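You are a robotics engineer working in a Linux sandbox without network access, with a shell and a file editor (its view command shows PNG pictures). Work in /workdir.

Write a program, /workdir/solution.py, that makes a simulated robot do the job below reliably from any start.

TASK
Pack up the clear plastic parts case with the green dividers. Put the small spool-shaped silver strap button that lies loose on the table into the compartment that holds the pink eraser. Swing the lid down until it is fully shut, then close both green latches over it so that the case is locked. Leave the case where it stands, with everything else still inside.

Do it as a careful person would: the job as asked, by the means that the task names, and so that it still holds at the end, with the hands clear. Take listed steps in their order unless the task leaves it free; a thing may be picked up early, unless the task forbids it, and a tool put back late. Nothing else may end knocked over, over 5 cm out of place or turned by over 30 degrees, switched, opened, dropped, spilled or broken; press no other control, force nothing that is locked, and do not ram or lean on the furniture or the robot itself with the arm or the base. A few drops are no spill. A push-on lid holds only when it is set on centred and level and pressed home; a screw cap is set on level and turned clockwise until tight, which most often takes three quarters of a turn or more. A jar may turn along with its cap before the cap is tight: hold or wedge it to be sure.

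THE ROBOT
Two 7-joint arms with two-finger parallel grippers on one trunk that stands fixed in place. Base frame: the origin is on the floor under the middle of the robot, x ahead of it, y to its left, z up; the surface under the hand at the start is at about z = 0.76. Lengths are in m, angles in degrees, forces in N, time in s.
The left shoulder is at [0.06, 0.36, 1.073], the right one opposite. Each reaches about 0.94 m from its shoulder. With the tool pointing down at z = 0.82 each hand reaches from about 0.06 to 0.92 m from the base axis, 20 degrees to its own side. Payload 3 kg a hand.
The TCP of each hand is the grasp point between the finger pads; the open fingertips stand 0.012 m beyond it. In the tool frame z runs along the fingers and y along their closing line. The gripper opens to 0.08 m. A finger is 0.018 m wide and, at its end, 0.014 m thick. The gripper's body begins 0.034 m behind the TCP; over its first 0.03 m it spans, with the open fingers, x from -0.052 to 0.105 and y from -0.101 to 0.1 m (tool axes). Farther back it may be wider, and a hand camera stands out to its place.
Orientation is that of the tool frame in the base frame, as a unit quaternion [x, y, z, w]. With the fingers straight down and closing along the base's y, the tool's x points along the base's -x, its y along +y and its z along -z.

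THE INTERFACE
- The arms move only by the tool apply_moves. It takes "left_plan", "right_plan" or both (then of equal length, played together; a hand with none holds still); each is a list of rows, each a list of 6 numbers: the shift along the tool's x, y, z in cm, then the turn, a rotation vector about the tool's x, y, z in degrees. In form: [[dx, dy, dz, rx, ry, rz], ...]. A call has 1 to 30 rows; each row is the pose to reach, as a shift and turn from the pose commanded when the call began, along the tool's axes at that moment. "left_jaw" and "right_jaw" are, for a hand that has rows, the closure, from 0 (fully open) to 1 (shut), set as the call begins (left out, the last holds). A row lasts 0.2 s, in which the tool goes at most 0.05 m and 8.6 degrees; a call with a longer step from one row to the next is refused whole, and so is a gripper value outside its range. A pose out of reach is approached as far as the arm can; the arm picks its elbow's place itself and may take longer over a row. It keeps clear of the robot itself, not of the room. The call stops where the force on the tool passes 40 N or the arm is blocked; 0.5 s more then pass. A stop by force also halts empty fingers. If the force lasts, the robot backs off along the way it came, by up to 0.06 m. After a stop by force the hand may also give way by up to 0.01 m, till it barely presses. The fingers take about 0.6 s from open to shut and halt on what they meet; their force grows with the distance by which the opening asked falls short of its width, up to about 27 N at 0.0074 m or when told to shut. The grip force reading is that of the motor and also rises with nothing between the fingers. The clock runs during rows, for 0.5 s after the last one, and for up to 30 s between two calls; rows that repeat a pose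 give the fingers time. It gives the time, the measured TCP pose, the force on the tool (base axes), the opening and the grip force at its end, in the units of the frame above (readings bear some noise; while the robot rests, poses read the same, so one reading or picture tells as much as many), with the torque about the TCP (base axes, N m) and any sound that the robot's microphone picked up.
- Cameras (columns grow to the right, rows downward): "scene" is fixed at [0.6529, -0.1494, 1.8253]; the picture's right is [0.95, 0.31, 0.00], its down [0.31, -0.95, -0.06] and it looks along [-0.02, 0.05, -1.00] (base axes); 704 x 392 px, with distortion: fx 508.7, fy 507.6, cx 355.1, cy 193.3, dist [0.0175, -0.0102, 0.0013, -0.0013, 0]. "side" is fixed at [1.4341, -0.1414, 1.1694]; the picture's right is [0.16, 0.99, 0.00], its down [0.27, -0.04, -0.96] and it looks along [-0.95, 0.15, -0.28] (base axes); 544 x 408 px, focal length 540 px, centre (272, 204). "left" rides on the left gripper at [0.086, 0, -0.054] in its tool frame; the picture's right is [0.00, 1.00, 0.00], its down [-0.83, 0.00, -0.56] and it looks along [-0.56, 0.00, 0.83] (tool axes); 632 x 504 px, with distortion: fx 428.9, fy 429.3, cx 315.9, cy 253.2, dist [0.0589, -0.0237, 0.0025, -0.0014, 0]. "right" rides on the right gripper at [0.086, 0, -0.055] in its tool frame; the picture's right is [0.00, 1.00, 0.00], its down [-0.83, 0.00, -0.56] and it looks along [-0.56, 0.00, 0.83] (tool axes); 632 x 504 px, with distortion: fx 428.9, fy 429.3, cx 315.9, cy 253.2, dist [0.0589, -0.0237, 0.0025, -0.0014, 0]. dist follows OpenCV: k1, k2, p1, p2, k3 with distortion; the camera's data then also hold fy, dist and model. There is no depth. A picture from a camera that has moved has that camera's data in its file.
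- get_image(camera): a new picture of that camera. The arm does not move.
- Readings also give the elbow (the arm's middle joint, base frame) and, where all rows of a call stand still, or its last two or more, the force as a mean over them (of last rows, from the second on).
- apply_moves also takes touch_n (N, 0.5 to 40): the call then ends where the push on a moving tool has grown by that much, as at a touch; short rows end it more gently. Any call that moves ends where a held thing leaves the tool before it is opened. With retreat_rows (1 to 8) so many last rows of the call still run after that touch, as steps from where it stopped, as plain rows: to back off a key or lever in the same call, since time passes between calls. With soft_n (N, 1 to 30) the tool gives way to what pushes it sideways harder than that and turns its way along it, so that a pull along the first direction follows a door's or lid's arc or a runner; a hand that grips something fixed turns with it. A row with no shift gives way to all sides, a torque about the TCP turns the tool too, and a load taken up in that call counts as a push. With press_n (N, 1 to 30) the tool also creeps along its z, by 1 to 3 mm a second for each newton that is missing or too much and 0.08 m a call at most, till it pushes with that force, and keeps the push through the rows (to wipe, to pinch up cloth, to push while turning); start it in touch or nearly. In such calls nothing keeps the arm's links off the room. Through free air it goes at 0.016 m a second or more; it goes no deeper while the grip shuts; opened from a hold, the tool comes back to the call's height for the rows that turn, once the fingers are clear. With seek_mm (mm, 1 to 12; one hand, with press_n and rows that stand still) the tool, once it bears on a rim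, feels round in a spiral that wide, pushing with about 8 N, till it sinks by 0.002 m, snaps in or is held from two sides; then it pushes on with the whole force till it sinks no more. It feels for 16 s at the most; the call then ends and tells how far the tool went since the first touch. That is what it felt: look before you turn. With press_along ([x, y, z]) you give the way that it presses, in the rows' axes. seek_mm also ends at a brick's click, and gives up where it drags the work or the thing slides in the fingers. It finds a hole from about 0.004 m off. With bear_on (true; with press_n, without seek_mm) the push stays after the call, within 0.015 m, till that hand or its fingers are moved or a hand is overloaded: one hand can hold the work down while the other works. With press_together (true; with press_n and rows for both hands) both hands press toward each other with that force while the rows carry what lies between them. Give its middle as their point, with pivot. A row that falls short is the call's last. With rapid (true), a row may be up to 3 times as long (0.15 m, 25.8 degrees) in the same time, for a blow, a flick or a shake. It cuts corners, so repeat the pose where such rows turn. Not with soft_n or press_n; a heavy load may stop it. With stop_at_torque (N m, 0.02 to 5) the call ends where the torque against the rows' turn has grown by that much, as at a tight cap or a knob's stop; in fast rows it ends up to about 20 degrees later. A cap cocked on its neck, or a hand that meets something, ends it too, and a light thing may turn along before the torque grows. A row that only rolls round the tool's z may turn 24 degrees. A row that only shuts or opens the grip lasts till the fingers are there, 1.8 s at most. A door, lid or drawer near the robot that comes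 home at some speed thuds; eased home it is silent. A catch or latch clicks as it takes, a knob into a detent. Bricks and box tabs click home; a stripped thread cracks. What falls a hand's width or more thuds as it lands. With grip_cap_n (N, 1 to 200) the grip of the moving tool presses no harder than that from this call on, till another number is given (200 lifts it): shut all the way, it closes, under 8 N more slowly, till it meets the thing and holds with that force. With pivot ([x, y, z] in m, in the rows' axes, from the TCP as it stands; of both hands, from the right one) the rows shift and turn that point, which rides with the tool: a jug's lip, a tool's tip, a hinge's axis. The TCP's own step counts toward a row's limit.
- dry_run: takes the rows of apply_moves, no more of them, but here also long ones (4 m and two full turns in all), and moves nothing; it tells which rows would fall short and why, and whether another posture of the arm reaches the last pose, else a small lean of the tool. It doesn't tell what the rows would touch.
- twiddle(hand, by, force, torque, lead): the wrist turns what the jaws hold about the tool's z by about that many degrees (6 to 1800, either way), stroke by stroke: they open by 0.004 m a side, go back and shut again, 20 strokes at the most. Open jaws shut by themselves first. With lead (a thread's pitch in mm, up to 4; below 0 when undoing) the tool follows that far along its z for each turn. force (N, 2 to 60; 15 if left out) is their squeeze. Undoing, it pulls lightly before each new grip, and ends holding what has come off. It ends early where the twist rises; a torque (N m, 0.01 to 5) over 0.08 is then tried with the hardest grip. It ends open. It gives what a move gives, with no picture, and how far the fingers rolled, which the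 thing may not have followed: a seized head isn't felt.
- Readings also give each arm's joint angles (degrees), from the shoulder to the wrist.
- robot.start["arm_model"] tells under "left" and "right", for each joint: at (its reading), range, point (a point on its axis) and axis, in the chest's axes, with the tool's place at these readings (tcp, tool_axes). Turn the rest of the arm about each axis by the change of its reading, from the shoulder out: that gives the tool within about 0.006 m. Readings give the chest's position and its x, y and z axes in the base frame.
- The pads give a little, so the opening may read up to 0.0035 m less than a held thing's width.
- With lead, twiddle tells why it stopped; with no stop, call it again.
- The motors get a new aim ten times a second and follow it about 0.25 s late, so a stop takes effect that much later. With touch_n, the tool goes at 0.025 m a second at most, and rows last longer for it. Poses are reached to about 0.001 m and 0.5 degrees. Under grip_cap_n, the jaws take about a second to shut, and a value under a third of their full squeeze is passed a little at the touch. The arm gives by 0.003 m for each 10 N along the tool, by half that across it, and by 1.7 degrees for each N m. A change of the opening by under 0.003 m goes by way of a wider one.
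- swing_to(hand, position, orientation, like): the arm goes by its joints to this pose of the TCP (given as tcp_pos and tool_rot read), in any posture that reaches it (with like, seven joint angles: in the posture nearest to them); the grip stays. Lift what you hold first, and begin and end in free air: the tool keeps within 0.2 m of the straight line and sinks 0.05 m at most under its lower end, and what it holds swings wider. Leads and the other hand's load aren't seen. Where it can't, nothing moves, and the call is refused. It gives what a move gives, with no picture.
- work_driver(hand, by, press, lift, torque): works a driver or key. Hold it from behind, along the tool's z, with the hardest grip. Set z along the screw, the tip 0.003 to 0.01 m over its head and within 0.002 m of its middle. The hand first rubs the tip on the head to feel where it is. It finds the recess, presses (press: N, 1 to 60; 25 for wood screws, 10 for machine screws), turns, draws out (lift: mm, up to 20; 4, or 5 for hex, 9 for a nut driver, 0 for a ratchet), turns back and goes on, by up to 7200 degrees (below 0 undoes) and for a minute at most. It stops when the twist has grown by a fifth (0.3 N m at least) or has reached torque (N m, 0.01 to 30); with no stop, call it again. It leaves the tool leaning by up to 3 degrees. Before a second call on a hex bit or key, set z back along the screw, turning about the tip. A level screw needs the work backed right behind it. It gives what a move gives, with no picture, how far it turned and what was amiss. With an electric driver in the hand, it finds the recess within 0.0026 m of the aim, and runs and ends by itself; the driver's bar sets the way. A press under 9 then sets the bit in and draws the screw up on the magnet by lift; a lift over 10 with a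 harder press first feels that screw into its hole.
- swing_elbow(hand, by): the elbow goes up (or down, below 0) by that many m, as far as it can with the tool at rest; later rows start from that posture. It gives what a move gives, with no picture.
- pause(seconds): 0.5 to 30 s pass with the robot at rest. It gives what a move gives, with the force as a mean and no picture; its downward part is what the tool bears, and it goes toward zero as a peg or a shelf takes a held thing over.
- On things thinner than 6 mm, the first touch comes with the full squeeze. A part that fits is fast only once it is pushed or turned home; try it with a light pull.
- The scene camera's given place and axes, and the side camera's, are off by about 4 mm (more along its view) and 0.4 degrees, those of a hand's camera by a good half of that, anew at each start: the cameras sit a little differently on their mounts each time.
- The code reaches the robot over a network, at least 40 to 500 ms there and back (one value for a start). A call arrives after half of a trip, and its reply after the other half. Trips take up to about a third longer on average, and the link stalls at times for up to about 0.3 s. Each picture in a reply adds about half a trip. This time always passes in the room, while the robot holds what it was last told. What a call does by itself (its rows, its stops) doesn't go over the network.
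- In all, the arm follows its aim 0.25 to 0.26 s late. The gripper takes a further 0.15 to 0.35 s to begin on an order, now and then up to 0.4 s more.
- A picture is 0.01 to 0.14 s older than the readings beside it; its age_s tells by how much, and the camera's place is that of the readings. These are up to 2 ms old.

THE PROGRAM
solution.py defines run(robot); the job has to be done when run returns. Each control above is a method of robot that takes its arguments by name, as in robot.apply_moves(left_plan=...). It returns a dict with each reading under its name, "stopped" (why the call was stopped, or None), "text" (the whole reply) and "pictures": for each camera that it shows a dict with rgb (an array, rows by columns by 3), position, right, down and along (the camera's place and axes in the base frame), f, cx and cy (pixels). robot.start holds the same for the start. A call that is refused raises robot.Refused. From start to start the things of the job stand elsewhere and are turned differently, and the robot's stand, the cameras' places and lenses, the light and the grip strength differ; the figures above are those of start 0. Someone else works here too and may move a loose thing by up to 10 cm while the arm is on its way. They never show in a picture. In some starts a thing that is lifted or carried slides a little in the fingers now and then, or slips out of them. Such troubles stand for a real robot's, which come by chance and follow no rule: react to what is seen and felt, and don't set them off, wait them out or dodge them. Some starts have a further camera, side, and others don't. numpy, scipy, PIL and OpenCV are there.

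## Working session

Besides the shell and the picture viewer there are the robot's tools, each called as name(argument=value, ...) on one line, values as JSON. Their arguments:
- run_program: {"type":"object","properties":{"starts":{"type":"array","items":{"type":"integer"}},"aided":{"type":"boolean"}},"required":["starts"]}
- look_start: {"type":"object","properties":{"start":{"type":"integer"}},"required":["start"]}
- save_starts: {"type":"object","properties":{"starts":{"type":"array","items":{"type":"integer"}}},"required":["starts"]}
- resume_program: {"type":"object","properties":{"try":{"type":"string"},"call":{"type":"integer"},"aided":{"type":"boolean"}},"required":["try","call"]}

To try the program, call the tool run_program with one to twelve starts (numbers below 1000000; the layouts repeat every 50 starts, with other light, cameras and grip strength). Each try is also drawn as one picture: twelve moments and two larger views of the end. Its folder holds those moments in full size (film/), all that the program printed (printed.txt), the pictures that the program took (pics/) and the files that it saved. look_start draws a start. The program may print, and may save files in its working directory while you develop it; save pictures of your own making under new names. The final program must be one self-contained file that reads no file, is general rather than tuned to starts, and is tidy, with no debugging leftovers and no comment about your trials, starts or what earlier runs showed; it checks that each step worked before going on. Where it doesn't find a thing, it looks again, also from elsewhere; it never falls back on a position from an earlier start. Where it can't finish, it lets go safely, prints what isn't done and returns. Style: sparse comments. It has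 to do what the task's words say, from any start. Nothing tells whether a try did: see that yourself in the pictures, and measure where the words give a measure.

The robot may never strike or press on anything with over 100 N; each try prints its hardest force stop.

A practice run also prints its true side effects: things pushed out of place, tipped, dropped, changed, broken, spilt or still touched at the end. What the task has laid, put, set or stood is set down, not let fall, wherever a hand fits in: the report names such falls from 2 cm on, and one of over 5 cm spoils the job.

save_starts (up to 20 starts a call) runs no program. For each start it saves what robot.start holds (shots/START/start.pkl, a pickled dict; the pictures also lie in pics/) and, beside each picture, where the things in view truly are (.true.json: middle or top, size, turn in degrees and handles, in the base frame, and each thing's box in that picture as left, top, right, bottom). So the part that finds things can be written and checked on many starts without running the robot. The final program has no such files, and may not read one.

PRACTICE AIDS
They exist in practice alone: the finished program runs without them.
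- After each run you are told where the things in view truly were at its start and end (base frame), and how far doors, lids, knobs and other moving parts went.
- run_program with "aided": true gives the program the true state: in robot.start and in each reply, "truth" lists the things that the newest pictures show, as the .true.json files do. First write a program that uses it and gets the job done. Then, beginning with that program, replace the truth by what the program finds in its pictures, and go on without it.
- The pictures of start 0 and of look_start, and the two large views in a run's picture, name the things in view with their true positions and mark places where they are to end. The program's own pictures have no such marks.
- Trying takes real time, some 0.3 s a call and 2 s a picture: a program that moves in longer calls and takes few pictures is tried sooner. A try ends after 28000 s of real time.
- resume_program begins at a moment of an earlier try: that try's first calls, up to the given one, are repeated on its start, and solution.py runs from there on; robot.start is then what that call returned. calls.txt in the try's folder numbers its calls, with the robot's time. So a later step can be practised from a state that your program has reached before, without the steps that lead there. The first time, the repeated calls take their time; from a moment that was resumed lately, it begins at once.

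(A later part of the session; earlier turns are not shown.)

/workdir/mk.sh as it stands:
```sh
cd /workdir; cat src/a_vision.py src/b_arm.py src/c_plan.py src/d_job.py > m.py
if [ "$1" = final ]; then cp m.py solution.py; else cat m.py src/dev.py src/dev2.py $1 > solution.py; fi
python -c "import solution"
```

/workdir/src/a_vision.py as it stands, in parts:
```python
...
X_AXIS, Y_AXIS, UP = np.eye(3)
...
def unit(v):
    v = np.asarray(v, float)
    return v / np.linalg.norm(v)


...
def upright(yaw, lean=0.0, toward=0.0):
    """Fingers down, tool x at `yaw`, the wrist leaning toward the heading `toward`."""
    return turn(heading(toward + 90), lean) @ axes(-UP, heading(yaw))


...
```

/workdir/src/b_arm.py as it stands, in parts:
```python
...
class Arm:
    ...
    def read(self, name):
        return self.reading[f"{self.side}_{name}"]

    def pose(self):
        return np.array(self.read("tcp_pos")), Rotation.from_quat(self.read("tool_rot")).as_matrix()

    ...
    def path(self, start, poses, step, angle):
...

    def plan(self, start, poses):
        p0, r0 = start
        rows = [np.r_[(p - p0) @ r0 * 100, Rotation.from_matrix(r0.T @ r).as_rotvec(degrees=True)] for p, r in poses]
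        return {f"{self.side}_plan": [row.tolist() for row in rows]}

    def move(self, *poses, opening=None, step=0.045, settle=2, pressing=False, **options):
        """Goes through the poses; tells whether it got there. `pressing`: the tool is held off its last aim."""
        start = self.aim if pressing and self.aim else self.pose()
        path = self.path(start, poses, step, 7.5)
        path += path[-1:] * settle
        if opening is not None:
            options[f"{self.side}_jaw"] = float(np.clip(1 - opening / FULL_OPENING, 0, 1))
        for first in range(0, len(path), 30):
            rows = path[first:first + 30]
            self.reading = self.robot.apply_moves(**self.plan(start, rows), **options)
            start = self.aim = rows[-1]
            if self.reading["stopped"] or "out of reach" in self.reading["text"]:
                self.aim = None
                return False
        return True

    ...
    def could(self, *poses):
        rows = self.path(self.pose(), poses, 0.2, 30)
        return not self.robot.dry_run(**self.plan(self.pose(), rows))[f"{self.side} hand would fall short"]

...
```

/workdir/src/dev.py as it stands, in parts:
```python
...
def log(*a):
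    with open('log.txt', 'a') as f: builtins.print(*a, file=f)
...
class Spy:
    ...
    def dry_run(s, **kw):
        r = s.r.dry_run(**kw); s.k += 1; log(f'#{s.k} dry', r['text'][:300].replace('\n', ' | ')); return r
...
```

```bash
cd /workdir; python - <<'E'
s=open('src/b_arm.py').read()
s=s.replace('''return not self.robot.dry_run(**self.plan(self.pose(), rows))[f"{self.side} hand would fall short"]''','''return not self.robot.dry_run(**self.plan(self.pose(), rows)).get(f"{self.side} hand would fall short")''')
open('src/b_arm.py','w').write(s)
E
sh mk.sh; cat runs/013_start22/log.txt | cut -c1-260 | tail -20
```

```text
#14 pic p05 left [(0.677, 0.219, 0.768, 2.0), (0.66, -0.216, 176.0), 100.0, 80.0, 80.0]
#15 l t=32.2 n=4 p=[0.4179, 0.2561, 1.0312] z=[-0.  0.] q7=17.8 F=[-0.2, 0.7, -0.4] op=0.0799 g=0.1 [(0.677, 0.219, 0.768, 2.0), (0.66, -0.216, 176.0), 100.0, 80.0, 80.0]
#16 pic p06 left [(0.677, 0.219, 0.768, 2.0), (0.66, -0.216, 176.0), 100.0, 80.0, 80.0]
#17 l t=33.9 n=4 p=[0.4788, 0.2026, 1.0275] z=[ 0. -0.] q7=21.1 F=[1.4, 0.9, 0.7] op=0.0799 g=0.0 [(0.677, 0.219, 0.768, 2.0), (0.66, -0.216, 176.0), 100.0, 80.0, 80.0]
#18 pic p07 left [(0.677, 0.219, 0.768, 2.0), (0.66, -0.216, 176.0), 100.0, 80.0, 80.0]
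#19 l t=35.5 n=4 p=[0.5382, 0.2569, 1.035] z=[0.   0.01] q7=13.0 F=[-0.4, 0.0, 0.0] op=0.0799 g=0.0 [(0.677, 0.219, 0.768, 2.0), (0.66, -0.216, 176.0), 100.0, 80.0, 80.0]
#20 pic p08 left [(0.677, 0.219, 0.768, 2.0), (0.66, -0.216, 176.0), 100.0, 80.0, 80.0]
#21 l t=37.2 n=4 p=[0.5931, 0.2016, 1.0272] z=[-0. -0.] q7=16.3 F=[0.1, 0.5, 0.0] op=0.0799 g=0.1 [(0.677, 0.219, 0.768, 2.0), (0.66, -0.216, 176.0), 100.0, 80.0, 80.0]
#22 pic p09 left [(0.677, 0.219, 0.768, 2.0), (0.66, -0.216, 176.0), 100.0, 80.0, 80.0]
#23 l t=38.9 n=4 p=[0.6552, 0.2612, 1.0313] z=[-0. -0.] q7=7.9 F=[0.2, -0.3, -0.6] op=0.0799 g=0.0 [(0.677, 0.219, 0.768, 2.0), (0.66, -0.216, 176.0), 100.0, 80.0, 80.0]
#24 pic p10 left [(0.677, 0.219, 0.768, 2.0), (0.66, -0.216, 176.0), 100.0, 80.0, 80.0]
#25 l t=40.6 n=4 p=[0.7136, 0.2012, 1.0284] z=[0.   0.01] q7=12.9 F=[0.4, -0.3, 0.9] op=0.0799 g=0.1 [(0.677, 0.219, 0.768, 2.0), (0.66, -0.216, 176.0), 100.0, 80.0, 80.0]
#26 pic p11 left [(0.677, 0.219, 0.768, 2.0), (0.66, -0.216, 176.0), 100.0, 80.0, 80.0]
#27 l t=42.2 n=4 p=[0.7703, 0.2603, 1.0316] z=[ 0.   -0.01] q7=5.6 F=[0.0, -0.2, -0.6] op=0.0799 g=0.0 [(0.677, 0.219, 0.768, 2.0), (0.66, -0.216, 176.0), 100.0, 80.0, 80.0]
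#28 pic p12 left [(0.677, 0.219, 0.768, 2.0), (0.66, -0.216, 176.0), 100.0, 80.0, 80.0]
#29 l t=44.0 n=4 p=[0.8206, 0.1969, 1.0286] z=[-0.01  0.  ] q7=11.0 F=[0.8, -0.1, -0.3] op=0.0799 g=0.1 [(0.677, 0.219, 0.768, 2.0), (0.66, -0.216, 176.0), 100.0, 80.0, 80.0]
#30 pic p13 left [(0.677, 0.219, 0.768, 2.0), (0.66, -0.216, 176.0), 100.0, 80.0, 80.0]
  spool_candidates 21.4s [(0.48, array([0.6775, 0.2183]), 0.0), (0.26, array([0.7688, 0.0922]), 120.0), (0.26, array([0.9488, 0.1004]), 100.0), (0.26, array([0.9306, 0.2645]), 140.0)]
  cheapest 0.8s (373, (array([0.6775, 0.2183, 0.774 ]), array([ 0.,  0., -1.]), array([-0., -1.,  0.]), np.float64(0.039)))
#31 dry every row is in reach
```

run_program(starts=[22], aided=true)

```text
start 22: the program ran to its end; ended at 188 s after 98 calls; force stops 0; side effects: none; picture: runs/014_start22/film.png
truly, at the start (base frame, m): strap button middle [0.677, 0.219, 0.768], turned 2.0 degrees; parts case middle [0.66, -0.216, 0.777], turned 176.0 degrees; parts case lid middle [0.655, -0.299, 0.857], turned to 100.0 degrees (shut 0.0, open 115.0); green latch middle [0.744, -0.131, 0.776], turned to 80.0 degrees (shut 0.0, open 80.0); green latch middle [0.581, -0.121, 0.776], turned to 80.0 degrees (shut 0.0, open 80.0); low e string tuning key middle [0.538, -0.432, 0.828], turned to 0.0 degrees (shut 0.0, open 360.0); a string tuning key middle [0.501, -0.429, 0.82], turned to 0.0 degrees (shut 0.0, open 360.0); high e string tuning key middle [0.545, -0.321, 0.828], turned to -0.0 degrees (shut 0.0, open 360.0); b string tuning key middle [0.508, -0.319, 0.82], turned to -0.0 degrees (shut 0.0, open 360.0); clip-on tuner middle [0.432, -0.365, 0.825], turned 176.0 degrees; neck rest middle [0.636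, -0.383, 0.808], turned 176.0 degrees; g string tuning key middle [0.471, -0.316, 0.811], turned to -0.0 degrees (shut 0.0, open 360.0); spray cap middle [0.526, -0.051, 0.876], turned 180.0 degrees; spray button middle [0.526, -0.051, 0.877], slid to -0.0 (shut 0.0, open 0.004); bone nut middle [0.59, -0.242, 0.767], turned -172.0 degrees; bone saddle middle [0.681, -0.245, 0.765], turned 178.0 degrees
truly, at the end (base frame, m): strap button middle [0.6, -0.217, 0.771], turned -153.0 degrees; parts case middle [0.665, -0.211, 0.777], turned 177.0 degrees; parts case lid middle [0.665, -0.211, 0.801], turned to -0.0 degrees (shut 0.0, open 115.0); green latch middle [0.747, -0.151, 0.793], turned to -0.0 degrees (shut 0.0, open 80.0); green latch middle [0.584, -0.142, 0.793], turned to -0.0 degrees (shut 0.0, open 80.0); spare neck tuning key middle [0.448, 0.428, 0.837], turned to -0.0 degrees (shut 0.0, open 360.0); spare neck tuning key middle [0.483, 0.441, 0.843], turned to -0.0 degrees (shut 0.0, open 360.0); spare neck tuning key middle [0.413, 0.416, 0.831], turned to -0.0 degrees (shut 0.0, open 360.0); tuner power key middle [0.429, -0.349, 0.843], slid to -0.0 (shut 0.0, open 0.002); clip-on tuner middle [0.432, -0.365, 0.825], turned 176.0 degrees; spare neck tuning key middle [0.484, 0.328, 0.837], turned to 0.0 degrees (shut 0.0, open 360.0); spare neck tuning key middle [0.519, 0.341, 0.843], turned to 0.0 degrees (shut 0.0, open 360.0); spare neck tuning key middle [0.449, 0.315, 0.831], turned to 0.0 degrees (shut 0.0, open 360.0); a string tuning key middle [0.501, -0.429, 0.82], turned to 0.0 degrees (shut 0.0, open 360.0); d string tuning key middle [0.464, -0.427, 0.811], turned to 0.0 degrees (shut 0.0, open 360.0); low e string tuning key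 middle [0.538, -0.432, 0.828], turned to 0.0 degrees (shut 0.0, open 360.0)
truly, parts that move: parts case lid turns from 0 (shut) to 115 (open) degrees: 100 at the start, -0 to 100 on the way, -0 at the end; green latch turns from 0 (shut) to 80 (open) degrees: 80 at the start, 80 to 80 on the way, 80 at the end; green latch turns from 0 (shut) to 80 (open) degrees: 80 at the start, 80 to 80 on the way, 80 at the end; low e string tuning key turns from 0 (shut) to 360 (open) degrees: 0 at the start, 0 to 0 on the way, 0 at the end; a string tuning key turns from 0 (shut) to 360 (open) degrees: 0 at the start, 0 to 0 on the way, 0 at the end; high e string tuning key turns from 0 (shut) to 360 (open) degrees: -0 at the start, -0 to -0 on the way, -0 at the end; b string tuning key turns from 0 (shut) to 360 (open) degrees: -0 at the start, -0 to -0 on the way, -0 at the end; g string tuning key turns from 0 (shut) to 360 (open) degrees: -0 at the start, -0 to -0 on the way, -0 at the end
```

```bash
cd /workdir; sed -n '40,200p' runs/014_start22/log.txt | cut -c1-330
```

```text
  near 0.43 [0.6782 0.219  0.7675] 0.0
#34 l t=73.9 n=5 p=[0.6709, 0.2316, 0.823] z=[ 0.09 -0.2 ] q7=85.4 F=[-0.1, 0.1, -0.4] op=0.042 g=0.0 [(0.677, 0.219, 0.768, 2.0), (0.66, -0.216, 176.0), 100.0, 80.0, 80.0]
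#35 pic p15 left [(0.677, 0.219, 0.768, 2.0), (0.66, -0.216, 176.0), 100.0, 80.0, 80.0]
  near 0.46 [0.6782 0.2176 0.7675] 0.0
#36 l t=75.7 n=4 p=[0.6772, 0.2219, 0.7895] z=[ 0.09 -0.2 ] q7=84.7 F=[0.0, -0.5, -0.6] op=0.042 g=0.1 [(0.677, 0.219, 0.768, 2.0), (0.66, -0.216, 176.0), 100.0, 80.0, 80.0]
#37 l t=77.5 n=6 p=[0.6766, 0.2198, 0.779] z=[ 0.09 -0.2 ] q7=83.8 F=[0.0, -0.3, -0.9] op=0.042 g=0.0 [(0.677, 0.219, 0.768, 2.0), (0.66, -0.216, 176.0), 100.0, 80.0, 80.0]
#38 l t=79.8 n=6 p=[0.6766, 0.2198, 0.7791] z=[ 0.09 -0.2 ] q7=83.8 F=[1.0, 0.3, -0.2] op=0.0224 g=23.2 [(0.677, 0.219, 0.768, 12.0), (0.66, -0.216, 176.0), 100.0, 80.0, 80.0]
#39 l t=82.0 n=8 p=[0.6688, 0.2415, 0.8854] z=[ 0.09 -0.2 ] q7=88.7 F=[-0.4, 0.1, -0.1] op=0.0224 g=23.3 [(0.669, 0.241, 0.874, 12.0), (0.66, -0.216, 176.0), 100.0, 80.0, 80.0]
  cheapest 6.3s (835, (array([ 0.5944, -0.2121,  0.778 ]), array([ 0.,  0., -1.]), array([0.0623, 0.9981, 0.    ]), 0.03))
#40 dry left hand would fall short: row 8, 9, 10 (row 8: joint 7 at its end (1 is at the shoulder); short by 0.032 m and 161.0 degrees; another posture of the arm reaches the last pose)
#41 dry left hand would fall short: row 8, 9, 10 (row 8: joint 7 at its end (1 is at the shoulder); short by 0.032 m and 160.0 degrees; another posture of the arm reaches the last pose)
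#42 dry left hand would fall short: row 8, 9, 10 (row 8: joint 7 at its end (1 is at the shoulder); short by 0.031 m and 161.0 degrees; another posture of the arm reaches the last pose)
#43 dry left hand would fall short: row 8, 9, 10 (row 8: joint 7 at its end (1 is at the shoulder); short by 0.029 m and 146.0 degrees; another posture of the arm reaches the last pose)
#44 dry left hand would fall short: row 8, 9, 10, 11 (row 8: joint 7 at its end (1 is at the shoulder); short by 0.026 m and 162.0 degrees; another posture of the arm reaches the last pose)
#45 dry left hand would fall short: row 8, 9, 10, 11 (row 8: joint 7 at its end (1 is at the shoulder); short by 0.025 m and 162.0 degrees; another posture of the arm reaches the last pose)
#46 dry left hand would fall short: row 8, 9, 10 (row 8: joint 7 at its end (1 is at the shoulder); short by 0.032 m and 161.0 degrees; another posture of the arm reaches the last pose)
#47 dry left hand would fall short: row 7, 8, 9, 10 (row 7: joint 7 at its end (1 is at the shoulder); short by 0.033 m and 165.0 degrees; another posture of the arm reaches the last pose)
#48 dry left hand would fall short: row 8, 9, 10 (row 8: joint 7 at its end (1 is at the shoulder); short by 0.033 m and 160.0 degrees; another posture of the arm reaches the last pose)
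#49 dry left hand would fall short: row 8, 9, 10 (row 8: joint 7 at its end (1 is at the shoulder); short by 0.027 m and 144.0 degrees; another posture of the arm reaches the last pose)
#50 dry every row is in reach
#51 l t=96.3 n=27 p=[0.6009, -0.1942, 0.8902] z=[-0.08 -0.23] q7=-21.9 F=[-0.6, -0.7, 0.0] op=0.0224 g=23.2 [(0.601, -0.198, 0.879, -154.0), (0.66, -0.216, 176.0), 100.0, 80.0, 80.0]
#52 l t=98.0 n=5 p=[0.5976, -0.2123, 0.7964] z=[-0.08 -0.23] q7=-21.6 F=[-0.3, 0.6, -0.6] op=0.0224 g=22.7 [(0.597, -0.216, 0.786, -154.0), (0.66, -0.216, 176.0), 100.0, 80.0, 80.0]
#53 l t=100.0 n=9 p=[0.5946, -0.2171, 0.7836] z=[-0.07 -0.23] q7=-21.1 F=[-0.8, -0.6, 0.8] op=0.0224 g=23.3 stopped in row 7 (left hand): the force on the tool changed by as much as was asked; the commanded pose now lies on the row's line, as far along as th [(0.594, -0.221, 0.773, -153.0), (0.66, -0.216, 176.0), 100.0, 80.0, 80
#54 l t=102.1 n=6 p=[0.5946, -0.217, 0.7836] z=[-0.07 -0.23] q7=-21.1 F=[0.8, 0.3, -0.1] op=0.0303 g=0.1 [(0.595, -0.22, 0.771, -154.0), (0.66, -0.216, 176.0), 100.0, 80.0, 80.0]
#55 l t=104.4 n=8 p=[0.6043, -0.1919, 0.8913] z=[-0.09 -0.23] q7=-21.9 F=[0.2, -0.4, -0.4] op=0.0303 g=0.0 [(0.595, -0.22, 0.771, -154.0), (0.66, -0.216, 176.0), 100.0, 80.0, 80.0]
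#56 l t=106.8 n=9 p=[0.5958, -0.1827, 0.9598] z=[ 0. -0.] q7=-42.3 F=[0.1, 0.2, 0.1] op=0.0303 g=0.1 [(0.595, -0.22, 0.771, -154.0), (0.66, -0.216, 176.0), 100.0, 80.0, 80.0]
#57 pic p16 left [(0.595, -0.22, 0.771, -154.0), (0.66, -0.216, 176.0), 100.0, 80.0, 80.0]
  near 0.68 [ 0.5937 -0.2177  0.7715] 200.0
#58 l t=111.7 n=18 p=[0.4216, 0.4199, 1.0981] z=[0. 0.] q7=-6.6 F=[-0.4, -0.3, 0.1] op=0.0303 g=0.1 [(0.595, -0.22, 0.771, -154.0), (0.66, -0.216, 176.0), 100.0, 80.0, 80.0]
#59 r t=114.3 n=10 p=[0.6111, -0.1807, 1.02] z=[-0.   -0.01] q7=28.0 F=[0.2, 0.0, 0.7] op=0.0797 g=0.1 [(0.595, -0.22, 0.771, -154.0), (0.66, -0.216, 176.0), 100.0, 80.0, 80.0]
#60 pic p17 right [(0.595, -0.22, 0.771, -154.0), (0.66, -0.216, 176.0), 100.0, 80.0, 80.0]
  fit_case 0.2s (array([ 0.6609, -0.2161]), np.float64(-3.58), array([80., 80.]), 0.95, array([0., 0., 0.]))
#61 r t=116.8 n=7 p=[0.6512, -0.341, 0.9528] z=[0.01 0.  ] q7=14.8 F=[0.1, 0.7, 0.0] op=0.0 g=18.0 [(0.595, -0.22, 0.771, -154.0), (0.66, -0.216, 176.0), 100.0, 80.0, 80.0]
#62 r t=118.4 n=5 p=[0.6555, -0.3445, 0.9036] z=[0. 0.] q7=17.2 F=[0.2, -0.1, 0.0] op=0.0 g=17.8 [(0.595, -0.22, 0.771, -154.0), (0.66, -0.216, 176.0), 100.0, 80.0, 80.0]
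#63 r t=122.9 n=19 p=[0.6621, -0.1888, 0.8322] z=[-0. -0.] q7=36.5 F=[0.1, 0.1, -0.7] op=0.0 g=17.9 [(0.595, -0.22, 0.771, -154.0), (0.66, -0.216, 176.0), 8.5, 80.0, 80.0]
#64 r t=125.7 n=14 p=[0.663, -0.1887, 0.8158] z=[-0. -0.] q7=37.7 F=[0.3, 0.2, -0.1] op=0.0 g=18.0 heard: thud stopped in row 11 (right hand): the force on the tool changed by as much as was asked; the commanded pose now lies on the row's line, as far along as  [(0.595, -0.22, 0.771, -154.0), (0.66, -0.216, 176.0), -0.0, 80.0, 8
#65 r t=127.0 n=3 p=[0.6622, -0.1888, 0.8306] z=[ 0.01 -0.  ] q7=37.3 F=[0.0, -0.2, 0.0] op=0.0 g=17.8 [(0.595, -0.22, 0.771, -154.0), (0.66, -0.216, 176.0), -0.0, 80.0, 80.0]
#66 r t=129.2 n=8 p=[0.6103, -0.1799, 1.0218] z=[ 0. -0.] q7=27.3 F=[1.1, 0.0, -0.6] op=0.0 g=17.8 [(0.595, -0.22, 0.771, -154.0), (0.66, -0.216, 176.0), -0.0, 80.0, 80.0]
#67 pic p18 right [(0.595, -0.22, 0.771, -154.0), (0.66, -0.216, 176.0), -0.0, 80.0, 80.0]
  fit_case 0.5s (array([ 0.661 , -0.2159]), np.float64(-3.64), array([79.8, 80. ]), 0.91, array([0., 0., 0.]))
#68 r t=132.2 n=8 p=[0.7353, -0.1415, 0.847] z=[-0.03 -0.43] q7=45.5 F=[-0.9, -0.4, -0.2] op=0.0777 g=0.3 [(0.595, -0.22, 0.771, -154.0), (0.66, -0.216, 176.0), -0.0, 80.0, 80.0]
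#69 r t=133.8 n=5 p=[0.7408, -0.1451, 0.8018] z=[-0.02 -0.43] q7=46.3 F=[-0.5, -0.3, -0.8] op=0.0777 g=0.0 [(0.595, -0.22, 0.771, -154.0), (0.66, -0.216, 176.0), -0.0, 80.0, 80.0]
#70 r t=135.7 n=6 p=[0.7415, -0.1429, 0.7964] z=[-0.03 -0.45] q7=47.1 F=[-3.2, 0.4, 10.7] op=0.0785 g=2.1 [(0.596, -0.22, 0.771, -154.0), (0.66, -0.216, 176.0), -0.0, 80.0, 80.0]
#71 r t=137.2 n=2 p=[0.7419, -0.1465, 0.7997] z=[-0.02 -0.41] q7=47.1 F=[0.7, 1.7, 8.7] op=0.072 g=0.9 [(0.596, -0.221, 0.771, -154.0), (0.661, -0.216, 176.0), -0.0, 78.7, 80.0]
#72 r t=138.8 n=2 p=[0.7418, -0.1503, 0.8029] z=[-0.02 -0.34] q7=46.2 F=[-1.4, -2.2, 9.4] op=0.0689 g=2.8 [(0.597, -0.22, 0.771, -154.0), (0.662, -0.216, 176.0), -0.0, 62.3, 80.0]
#73 r t=139.9 n=2 p=[0.7418, -0.1511, 0.8051] z=[-0.01 -0.3 ] q7=45.7 F=[1.1, -0.3, 7.2] op=0.0646 g=1.0 [(0.597, -0.22, 0.771, -154.0), (0.662, -0.215, 176.0), -0.0, 54.2, 80.0]
#74 r t=141.4 n=2 p=[0.7422, -0.1548, 0.8069] z=[-0.01 -0.27] q7=45.1 F=[-0.9, -1.8, 10.8] op=0.0606 g=2.3 [(0.598, -0.218, 0.771, -154.0), (0.663, -0.214, 176.0), -0.0, 38.0, 80.0]
#75 r t=142.5 n=2 p=[0.7425, -0.1558, 0.8083] z=[-0.01 -0.24] q7=44.6 F=[-0.5, -2.4, 10.4] op=0.0559 g=1.9 [(0.598, -0.218, 0.771, -154.0), (0.664, -0.213, 177.0), -0.0, 33.7, 80.0]
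#76 r t=144.0 n=2 p=[0.7423, -0.1582, 0.8102] z=[-0.01 -0.21] q7=43.8 F=[-1.1, -2.1, 10.6] op=0.0503 g=2.2 [(0.599, -0.218, 0.771, -154.0), (0.664, -0.213, 177.0), -0.0, 23.6, 80.0]
#77 r t=145.6 n=2 p=[0.7421, -0.161, 0.8113] z=[-0.01 -0.18] q7=42.9 F=[-0.3, -1.3, 9.4] op=0.0451 g=1.4 [(0.599, -0.218, 0.771, -154.0), (0.664, -0.213, 177.0), -0.0, 15.0, 80.0]
#78 r t=146.7 n=2 p=[0.742, -0.1634, 0.8118] z=[-0.   -0.17] q7=42.7 F=[-0.4, -0.8, 10.7] op=0.0396 g=0.9 heard: click [(0.599, -0.218, 0.771, -154.0), (0.664, -0.213, 177.0), -0.0, -0.0, 80.0]
#79 r t=148.2 n=2 p=[0.7419, -0.1631, 0.8113] z=[-0.01 -0.17] q7=42.6 F=[-1.8, -3.1, 10.3] op=0.0445 g=2.8 [(0.599, -0.217, 0.771, -154.0), (0.664, -0.212, 177.0), -0.0, -0.0, 80.0]
#80 r t=150.1 n=6 p=[0.7408, -0.1602, 0.8756] z=[-0.01 -0.17] q7=41.2 F=[1.0, 1.0, -0.3] op=0.0434 g=0.0 [(0.598, -0.217, 0.771, -153.0), (0.664, -0.212, 177.0), -0.0, -0.0, 80.0]
#81 r t=152.3 n=8 p=[0.6143, -0.177, 1.0212] z=[ 0. -0.] q7=30.0 F=[0.4, -0.5, -0.1] op=0.0434 g=0.1 [(0.598, -0.217, 0.771, -153.0), (0.664, -0.212, 177.0), -0.0, -0.0, 80.0]
#82 pic p19 right [(0.598, -0.217, 0.771, -153.0), (0.664, -0.212, 177.0), -0.0, -0.0, 80.0]
  fit_case 0.5s (array([ 0.6643, -0.212 ]), np.float64(-3.27), array([80.,  0.]), 0.91, array([0., 0., 0.]))
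#83 r t=159.5 n=29 p=[0.5845, -0.1309, 0.8478] z=[-0.03 -0.43] q7=-111.7 F=[0.5, 0.2, 0.2] op=0.0776 g=0.1 [(0.598, -0.217, 0.771, -153.0), (0.664, -0.212, 177.0), -0.0, -0.0, 80.0]
#84 r t=161.1 n=5 p=[0.5895, -0.1327, 0.8038] z=[-0.02 -0.44] q7=-109.8 F=[-0.3, -0.2, -0.3] op=0.0776 g=0.0 [(0.598, -0.217, 0.771, -153.0), (0.664, -0.212, 177.0), -0.0, -0.0, 80.0]
#85 r t=163.2 n=7 p=[0.5907, -0.1315, 0.7962] z=[-0.03 -0.45] q7=-110.1 F=[-3.2, -3.8, 14.6] op=0.0799 g=4.6 [(0.598, -0.217, 0.771, -153.0), (0.664, -0.212, 177.0), -0.0, -0.0, 80.0]
#86 r t=164.2 n=2 p=[0.5907, -0.1335, 0.7989] z=[-0.02 -0.41] q7=-110.3 F=[-1.2, -2.5, 14.7] op=0.0736 g=4.5 [(0.599, -0.217, 0.771, -154.0), (0.664, -0.211, 177.0), -0.0, -0.0, 78.0]
#87 r t=165.8 n=2 p=[0.591, -0.1349, 0.8023] z=[-0.02 -0.35] q7=-110.7 F=[-0.1, -1.7, 16.8] op=0.0701 g=4.0 [(0.599, -0.216, 0.771, -154.0), (0.664, -0.211, 177.0), -0.0, -0.0, 67.0]
#88 r t=167.3 n=2 p=[0.5908, -0.137, 0.8049] z=[-0.02 -0.3 ] q7=-111.5 F=[-0.2, -2.3, 14.5] op=0.0653 g=3.1 [(0.599, -0.216, 0.771, -154.0), (0.664, -0.211, 177.0), -0.0, -0.0, 58.0]
#89 r t=168.4 n=2 p=[0.5906, -0.1386, 0.8064] z=[-0.01 -0.28] q7=-111.8 F=[-3.1, -1.3, 14.1] op=0.0604 g=2.7 [(0.599, -0.216, 0.771, -154.0), (0.664, -0.211, 177.0), -0.0, -0.0, 49.0]
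#90 r t=170.2 n=2 p=[0.5908, -0.1433, 0.8078] z=[-0.01 -0.24] q7=-112.7 F=[-1.0, -4.0, 14.2] op=0.0568 g=3.2 [(0.599, -0.219, 0.771, -153.0), (0.664, -0.213, 177.0), -0.0, 0.0, 39.3]
#91 r t=171.3 n=2 p=[0.5911, -0.1444, 0.8098] z=[-0.01 -0.2 ] q7=-113.4 F=[2.2, -0.6, 15.8] op=0.0509 g=2.0 [(0.599, -0.217, 0.771, -153.0), (0.665, -0.212, 177.0), -0.0, -0.0, 30.8]
#92 r t=172.8 n=2 p=[0.5907, -0.1469, 0.8111] z=[-0.01 -0.18] q7=-114.0 F=[0.5, -2.2, 16.4] op=0.0454 g=2.6 [(0.599, -0.217, 0.771, -153.0), (0.665, -0.212, 177.0), -0.0, -0.0, 20.5]
#93 r t=174.7 n=2 p=[0.5911, -0.1494, 0.8121] z=[-0.   -0.17] q7=-114.3 F=[1.0, -0.9, 15.7] op=0.0392 g=1.6 heard: click [(0.6, -0.216, 0.771, -153.0), (0.665, -0.211, 177.0), -0.0, -0.0, -0.0]
#94 r t=175.7 n=2 p=[0.5911, -0.1474, 0.8113] z=[-0.01 -0.17] q7=-114.3 F=[-1.9, -2.7, 16.9] op=0.0445 g=2.7 [(0.6, -0.217, 0.771, -153.0), (0.665, -0.211, 177.0), -0.0, -0.0, -0.0]
#95 r t=177.6 n=6 p=[0.5912, -0.1464, 0.8739] z=[-0.01 -0.16] q7=-117.8 F=[0.4, 0.7, 0.9] op=0.0433 g=0.1 [(0.6, -0.217, 0.771, -153.0), (0.665, -0.211, 177.0), -0.0, -0.0, -0.0]
#96 r t=184.2 n=30 p=[0.6125, -0.1756, 1.0199] z=[ 0. -0.] q7=30.9 F=[1.2, 0.0, 0.1] op=0.0433 g=0.1 [(0.6, -0.217, 0.771, -153.0), (0.665, -0.211, 177.0), -0.0, -0.0, -0.0]
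#97 pic p20 right [(0.6, -0.217, 0.771, -153.0), (0.665, -0.211, 177.0), -0.0, -0.0, -0.0]
  fit_case 0.5s (array([ 0.6659, -0.2117]), np.float64(-3.02), array([0., 0.]), 0.9, array([0., 0., 0.]))
#98 r t=187.5 n=10 p=[0.4196, -0.4212, 1.1018] z=[-0.  0.] q7=-23.6 F=[-0.2, -0.8, -0.2] op=0.0433 g=0.1 [(0.6, -0.217, 0.771, -153.0), (0.665, -0.211, 177.0), -0.0, -0.0, -0.0]
```

View /workdir/runs/014_start22/film.png

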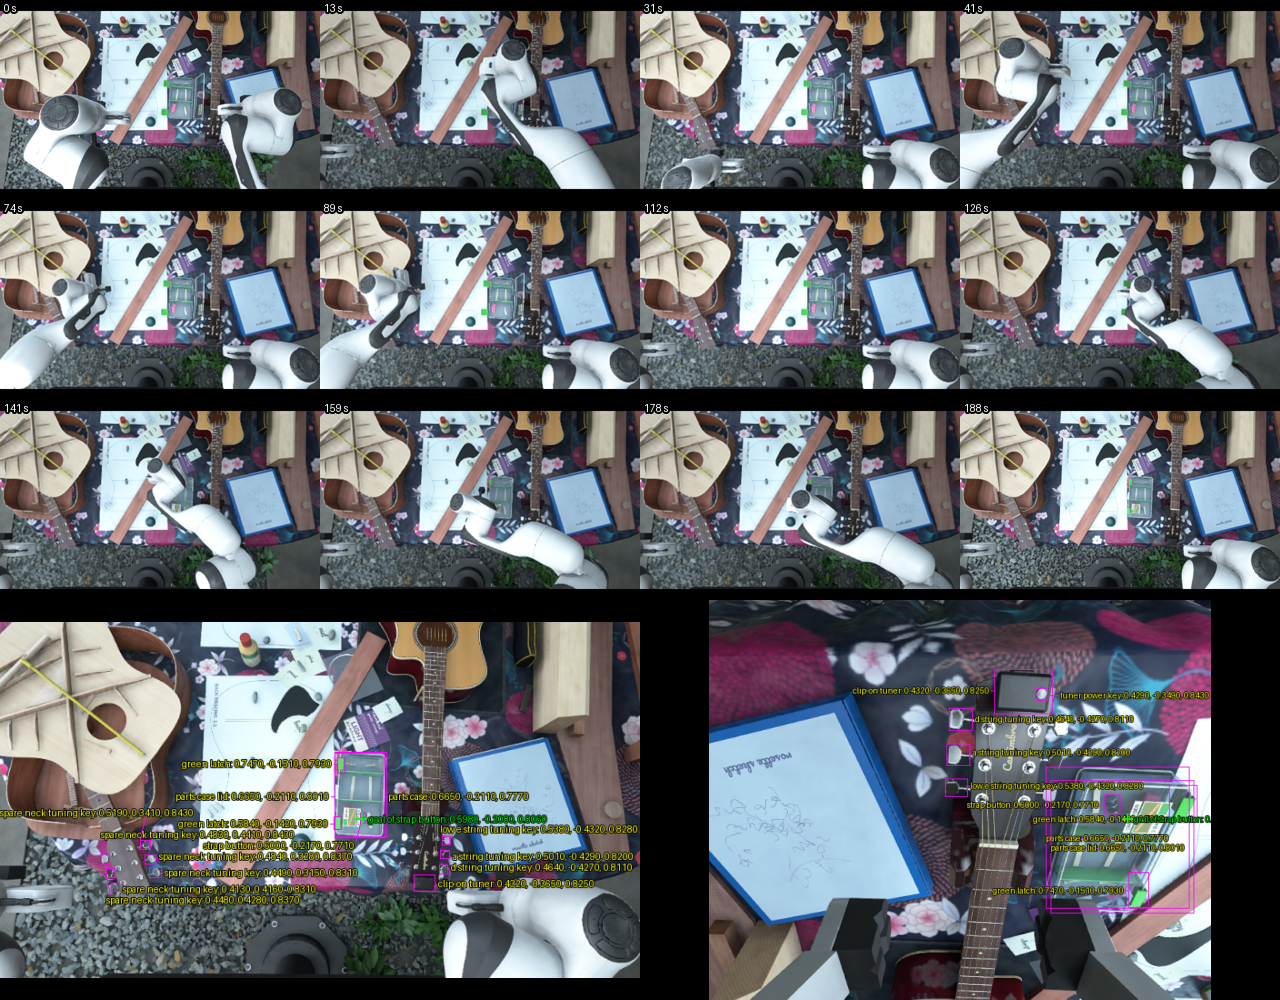

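```bash
cd /workdir; python - <<'E'
s=open('src/b_arm.py').read()
old=s[s.index("    def plan(self, start, poses):"):s.index("    def move(self")]
new='''    def plan(self, start, poses):
        p0, r0 = start
        rows = [np.zeros(6)]
        for p, r in poses:
            spin = Rotation.from_matrix(r0.T @ r).as_rotvec(degrees=True)
            if np.linalg.norm(spin - rows[-1][3:]) > 180:
                spin -= 360 * unit(spin)
            rows.append(np.r_[(p - p0) @ r0 * 100, spin])
        return {f"{self.side}_plan": [row.tolist() for row in rows[1:]]}

'''
s=s.replace(old,new)
s=s.replace("for first in range(0, len(path), 30):\n            rows = path[first:first + 30]","for first in range(0, len(path), 22):\n            rows = path[first:first + 22]")
open('src/b_arm.py','w').write(s)
E
cat > src/x_track.py <<'E'

def run(robot):
    arm = Arm(robot, 'right'); rng = np.random.default_rng(0)
    def err(tag, p, r):
        q, s = arm.pose(); log(tag, np.round((q - p) * 1000, 1), round(float(np.degrees(Rotation.from_matrix(r.T @ s).magnitude())), 2))
    arm.aim = arm.pose()
    for mode in (True, False):
        log('from aim' if mode else 'from measured')
        for i in range(7):
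            p = np.array([0.6, -0.2, 1.03]) + rng.uniform(-1, 1, 3) * (0.1, 0.1, 0.04); r = upright(180 + rng.uniform(-60, 60), rng.uniform(0, 20), 90)
            arm.move((p, r), pressing=mode); err(' fast ', p, r)
            if i % 2:
                arm.reading = robot.pause(seconds=1.5); err('  pause', p, r)
            p = p - 0.04 * UP; arm.move((p, r), step=0.02, pressing=mode); err('  slow ', p, r)
            arm.move((p, r), pressing=mode); err('  again', p, r)
E
sh mk.sh src/x_track.py
```

```text
(no output)
```

run_program(starts=[22], aided=true)

```text
start 22: the program ran to its end; ended at 84 s after 48 calls; force stops 0; side effects: none; picture: runs/015_start22/film.png
truly, at the start (base frame, m): strap button middle [0.677, 0.219, 0.768], turned 2.0 degrees; parts case middle [0.66, -0.216, 0.777], turned 176.0 degrees; parts case lid middle [0.655, -0.299, 0.857], turned to 100.0 degrees (shut 0.0, open 115.0); green latch middle [0.744, -0.131, 0.776], turned to 80.0 degrees (shut 0.0, open 80.0); green latch middle [0.581, -0.121, 0.776], turned to 80.0 degrees (shut 0.0, open 80.0); low e string tuning key middle [0.538, -0.432, 0.828], turned to 0.0 degrees (shut 0.0, open 360.0); a string tuning key middle [0.501, -0.429, 0.82], turned to 0.0 degrees (shut 0.0, open 360.0); high e string tuning key middle [0.545, -0.321, 0.828], turned to -0.0 degrees (shut 0.0, open 360.0); b string tuning key middle [0.508, -0.319, 0.82], turned to -0.0 degrees (shut 0.0, open 360.0); clip-on tuner middle [0.432, -0.365, 0.825], turned 176.0 degrees; neck rest middle [0.636, -0.383, 0.808], turned 176.0 degrees; g string tuning key middle [0.471, -0.316, 0.811], turned to -0.0 degrees (shut 0.0, open 360.0); spray cap middle [0.526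, -0.051, 0.876], turned 180.0 degrees; spray button middle [0.526, -0.051, 0.877], slid to -0.0 (shut 0.0, open 0.004); bone nut middle [0.59, -0.242, 0.767], turned -172.0 degrees; bone saddle middle [0.681, -0.245, 0.765], turned 178.0 degrees
truly, at the end (base frame, m): strap button middle [0.677, 0.219, 0.768], turned 2.0 degrees; parts case middle [0.66, -0.216, 0.777], turned 176.0 degrees; parts case lid middle [0.655, -0.299, 0.857], turned to 100.0 degrees (shut 0.0, open 115.0); green latch middle [0.744, -0.131, 0.776], turned to 80.0 degrees (shut 0.0, open 80.0); green latch middle [0.581, -0.121, 0.776], turned to 80.0 degrees (shut 0.0, open 80.0); high e string tuning key middle [0.545, -0.321, 0.828], turned to -0.0 degrees (shut 0.0, open 360.0); b string tuning key middle [0.508, -0.319, 0.82], turned to -0.0 degrees (shut 0.0, open 360.0); neck rest middle [0.636, -0.383, 0.808], turned 176.0 degrees; bone nut middle [0.59, -0.242, 0.767], turned -172.0 degrees; bone saddle middle [0.681, -0.245, 0.765], turned 178.0 degrees; pink eraser middle [0.605, -0.176, 0.77], turned 168.0 degrees; bone saddle middle [0.682, -0.195, 0.765], turned 172.0 degrees; g string tuning key middle [0.471, -0.316, 0.811], turned to -0.0 degrees (shut 0.0, open 360.0); spray cap middle [0.526, -0.051, 0.876], turned 180.0 degrees; spray button middle [0.526, -0.051, 0.877], slid to -0.0 (shut 0.0, open 0.004); bridge pin middle [0.748, -0.245, 0.767], turned -84.0 degrees
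truly, parts that move: parts case lid turns from 0 (shut) to 115 (open) degrees: 100 at the start, 100 to 100 on the way, 100 at the end; green latch turns from 0 (shut) to 80 (open) degrees: 80 at the start, 80 to 80 on the way, 80 at the end; green latch turns from 0 (shut) to 80 (open) degrees: 80 at the start, 80 to 80 on the way, 80 at the end; low e string tuning key turns from 0 (shut) to 360 (open) degrees: 0 at the start, 0 to 0 on the way, 0 at the end; a string tuning key turns from 0 (shut) to 360 (open) degrees: 0 at the start, 0 to 0 on the way, 0 at the end; high e string tuning key turns from 0 (shut) to 360 (open) degrees: -0 at the start, -0 to -0 on the way, -0 at the end; b string tuning key turns from 0 (shut) to 360 (open) degrees: -0 at the start, -0 to -0 on the way, -0 at the end; g string tuning key turns from 0 (shut) to 360 (open) degrees: -0 at the start, -0 to -0 on the way, -0 at the end
```

```bash
cd /workdir; cat runs/015_start22/log.txt
```

```text
from aim
 fast  [ 0.8  0.5 -1.1] 0.32
  slow  [ 1.6  0.2 -0.6] 0.32
  again [ 1.5  0.2 -0.5] 0.32
 fast  [ 0.4 -0.  -0.1] 0.06
  pause [ 0.4 -0.1 -0.2] 0.06
  slow  [ 0.8 -2.2 -0.7] 0.06
  again [ 0.8 -2.1 -0.6] 0.06
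 fast  [0.3 0.8 0.2] 0.29
  slow  [-0.1  0.4 -0.9] 0.28
  again [-0.2  0.4 -0.8] 0.28
 fast  [ 0.5  1.5 -0.7] 0.1
  pause [ 0.7  1.4 -0.7] 0.1
  slow  [-0.6 -0.7  1. ] 0.1
  again [-0.6 -0.8  1.1] 0.1
 fast  [-0.7  0.9 -3. ] 0.17
  slow  [ 0.7  1.2 -1.5] 0.15
  again [ 0.7  1.3 -1.5] 0.15
 fast  [ 3.5 -3.  -1.4] 0.25
  pause [ 3.3 -3.1 -1.6] 0.25
  slow  [ 2.5  0.1 -0.4] 0.25
  again [ 2.5  0.1 -0.3] 0.25
 fast  [ 0.6  0.9 -1.9] 0.24
  slow  [ 0.2  1.9 -0.5] 0.24
  again [ 0.3  1.9 -0.4] 0.24
from measured
 fast  [ 4.4 -1.7  1.5] 0.19
  slow  [-2.3  0.8 -0.6] 0.19
  again [ 0.3 -0.2 -0.1] 0.19
 fast  [-2.1 -0.2  0.4] 0.2
  pause [-2.2 -0.2  0.4] 0.2
  slow  [-0.1 -2.5 -0.1] 0.2
  again [ 0.4  1.4 -1. ] 0.3
 fast  [0.8 1.5 1. ] 0.27
  slow  [-1.3 -2.2 -0.6] 0.39
  again [ 0.7 -0.2  0.4] 0.29
 fast  [1.  1.2 0.7] 0.41
  pause [1.1 1.3 0.6] 0.41
  slow  [-0.1 -0.4  0.8] 0.39
  again [-0.1 -0.6 -0.2] 0.21
 fast  [-3.4  0.9 -1.9] 0.33
  slow  [0.6 0.1 0.1] 0.24
  again [0.6 0.  0.2] 0.24
 fast  [-0.4  0.8 -0.2] 0.4
  pause [-0.5  0.7 -0.1] 0.4
  slow  [-0.5 -0.4  0.1] 0.35
  again [ 1.1  0.7 -0.7] 0.27
 fast  [ 0.5 -0.6  1.5] 0.27
  slow  [ 0.4  0.9 -0.3] 0.44
  again [ 0.3 -1.1 -0.3] 0.43
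```

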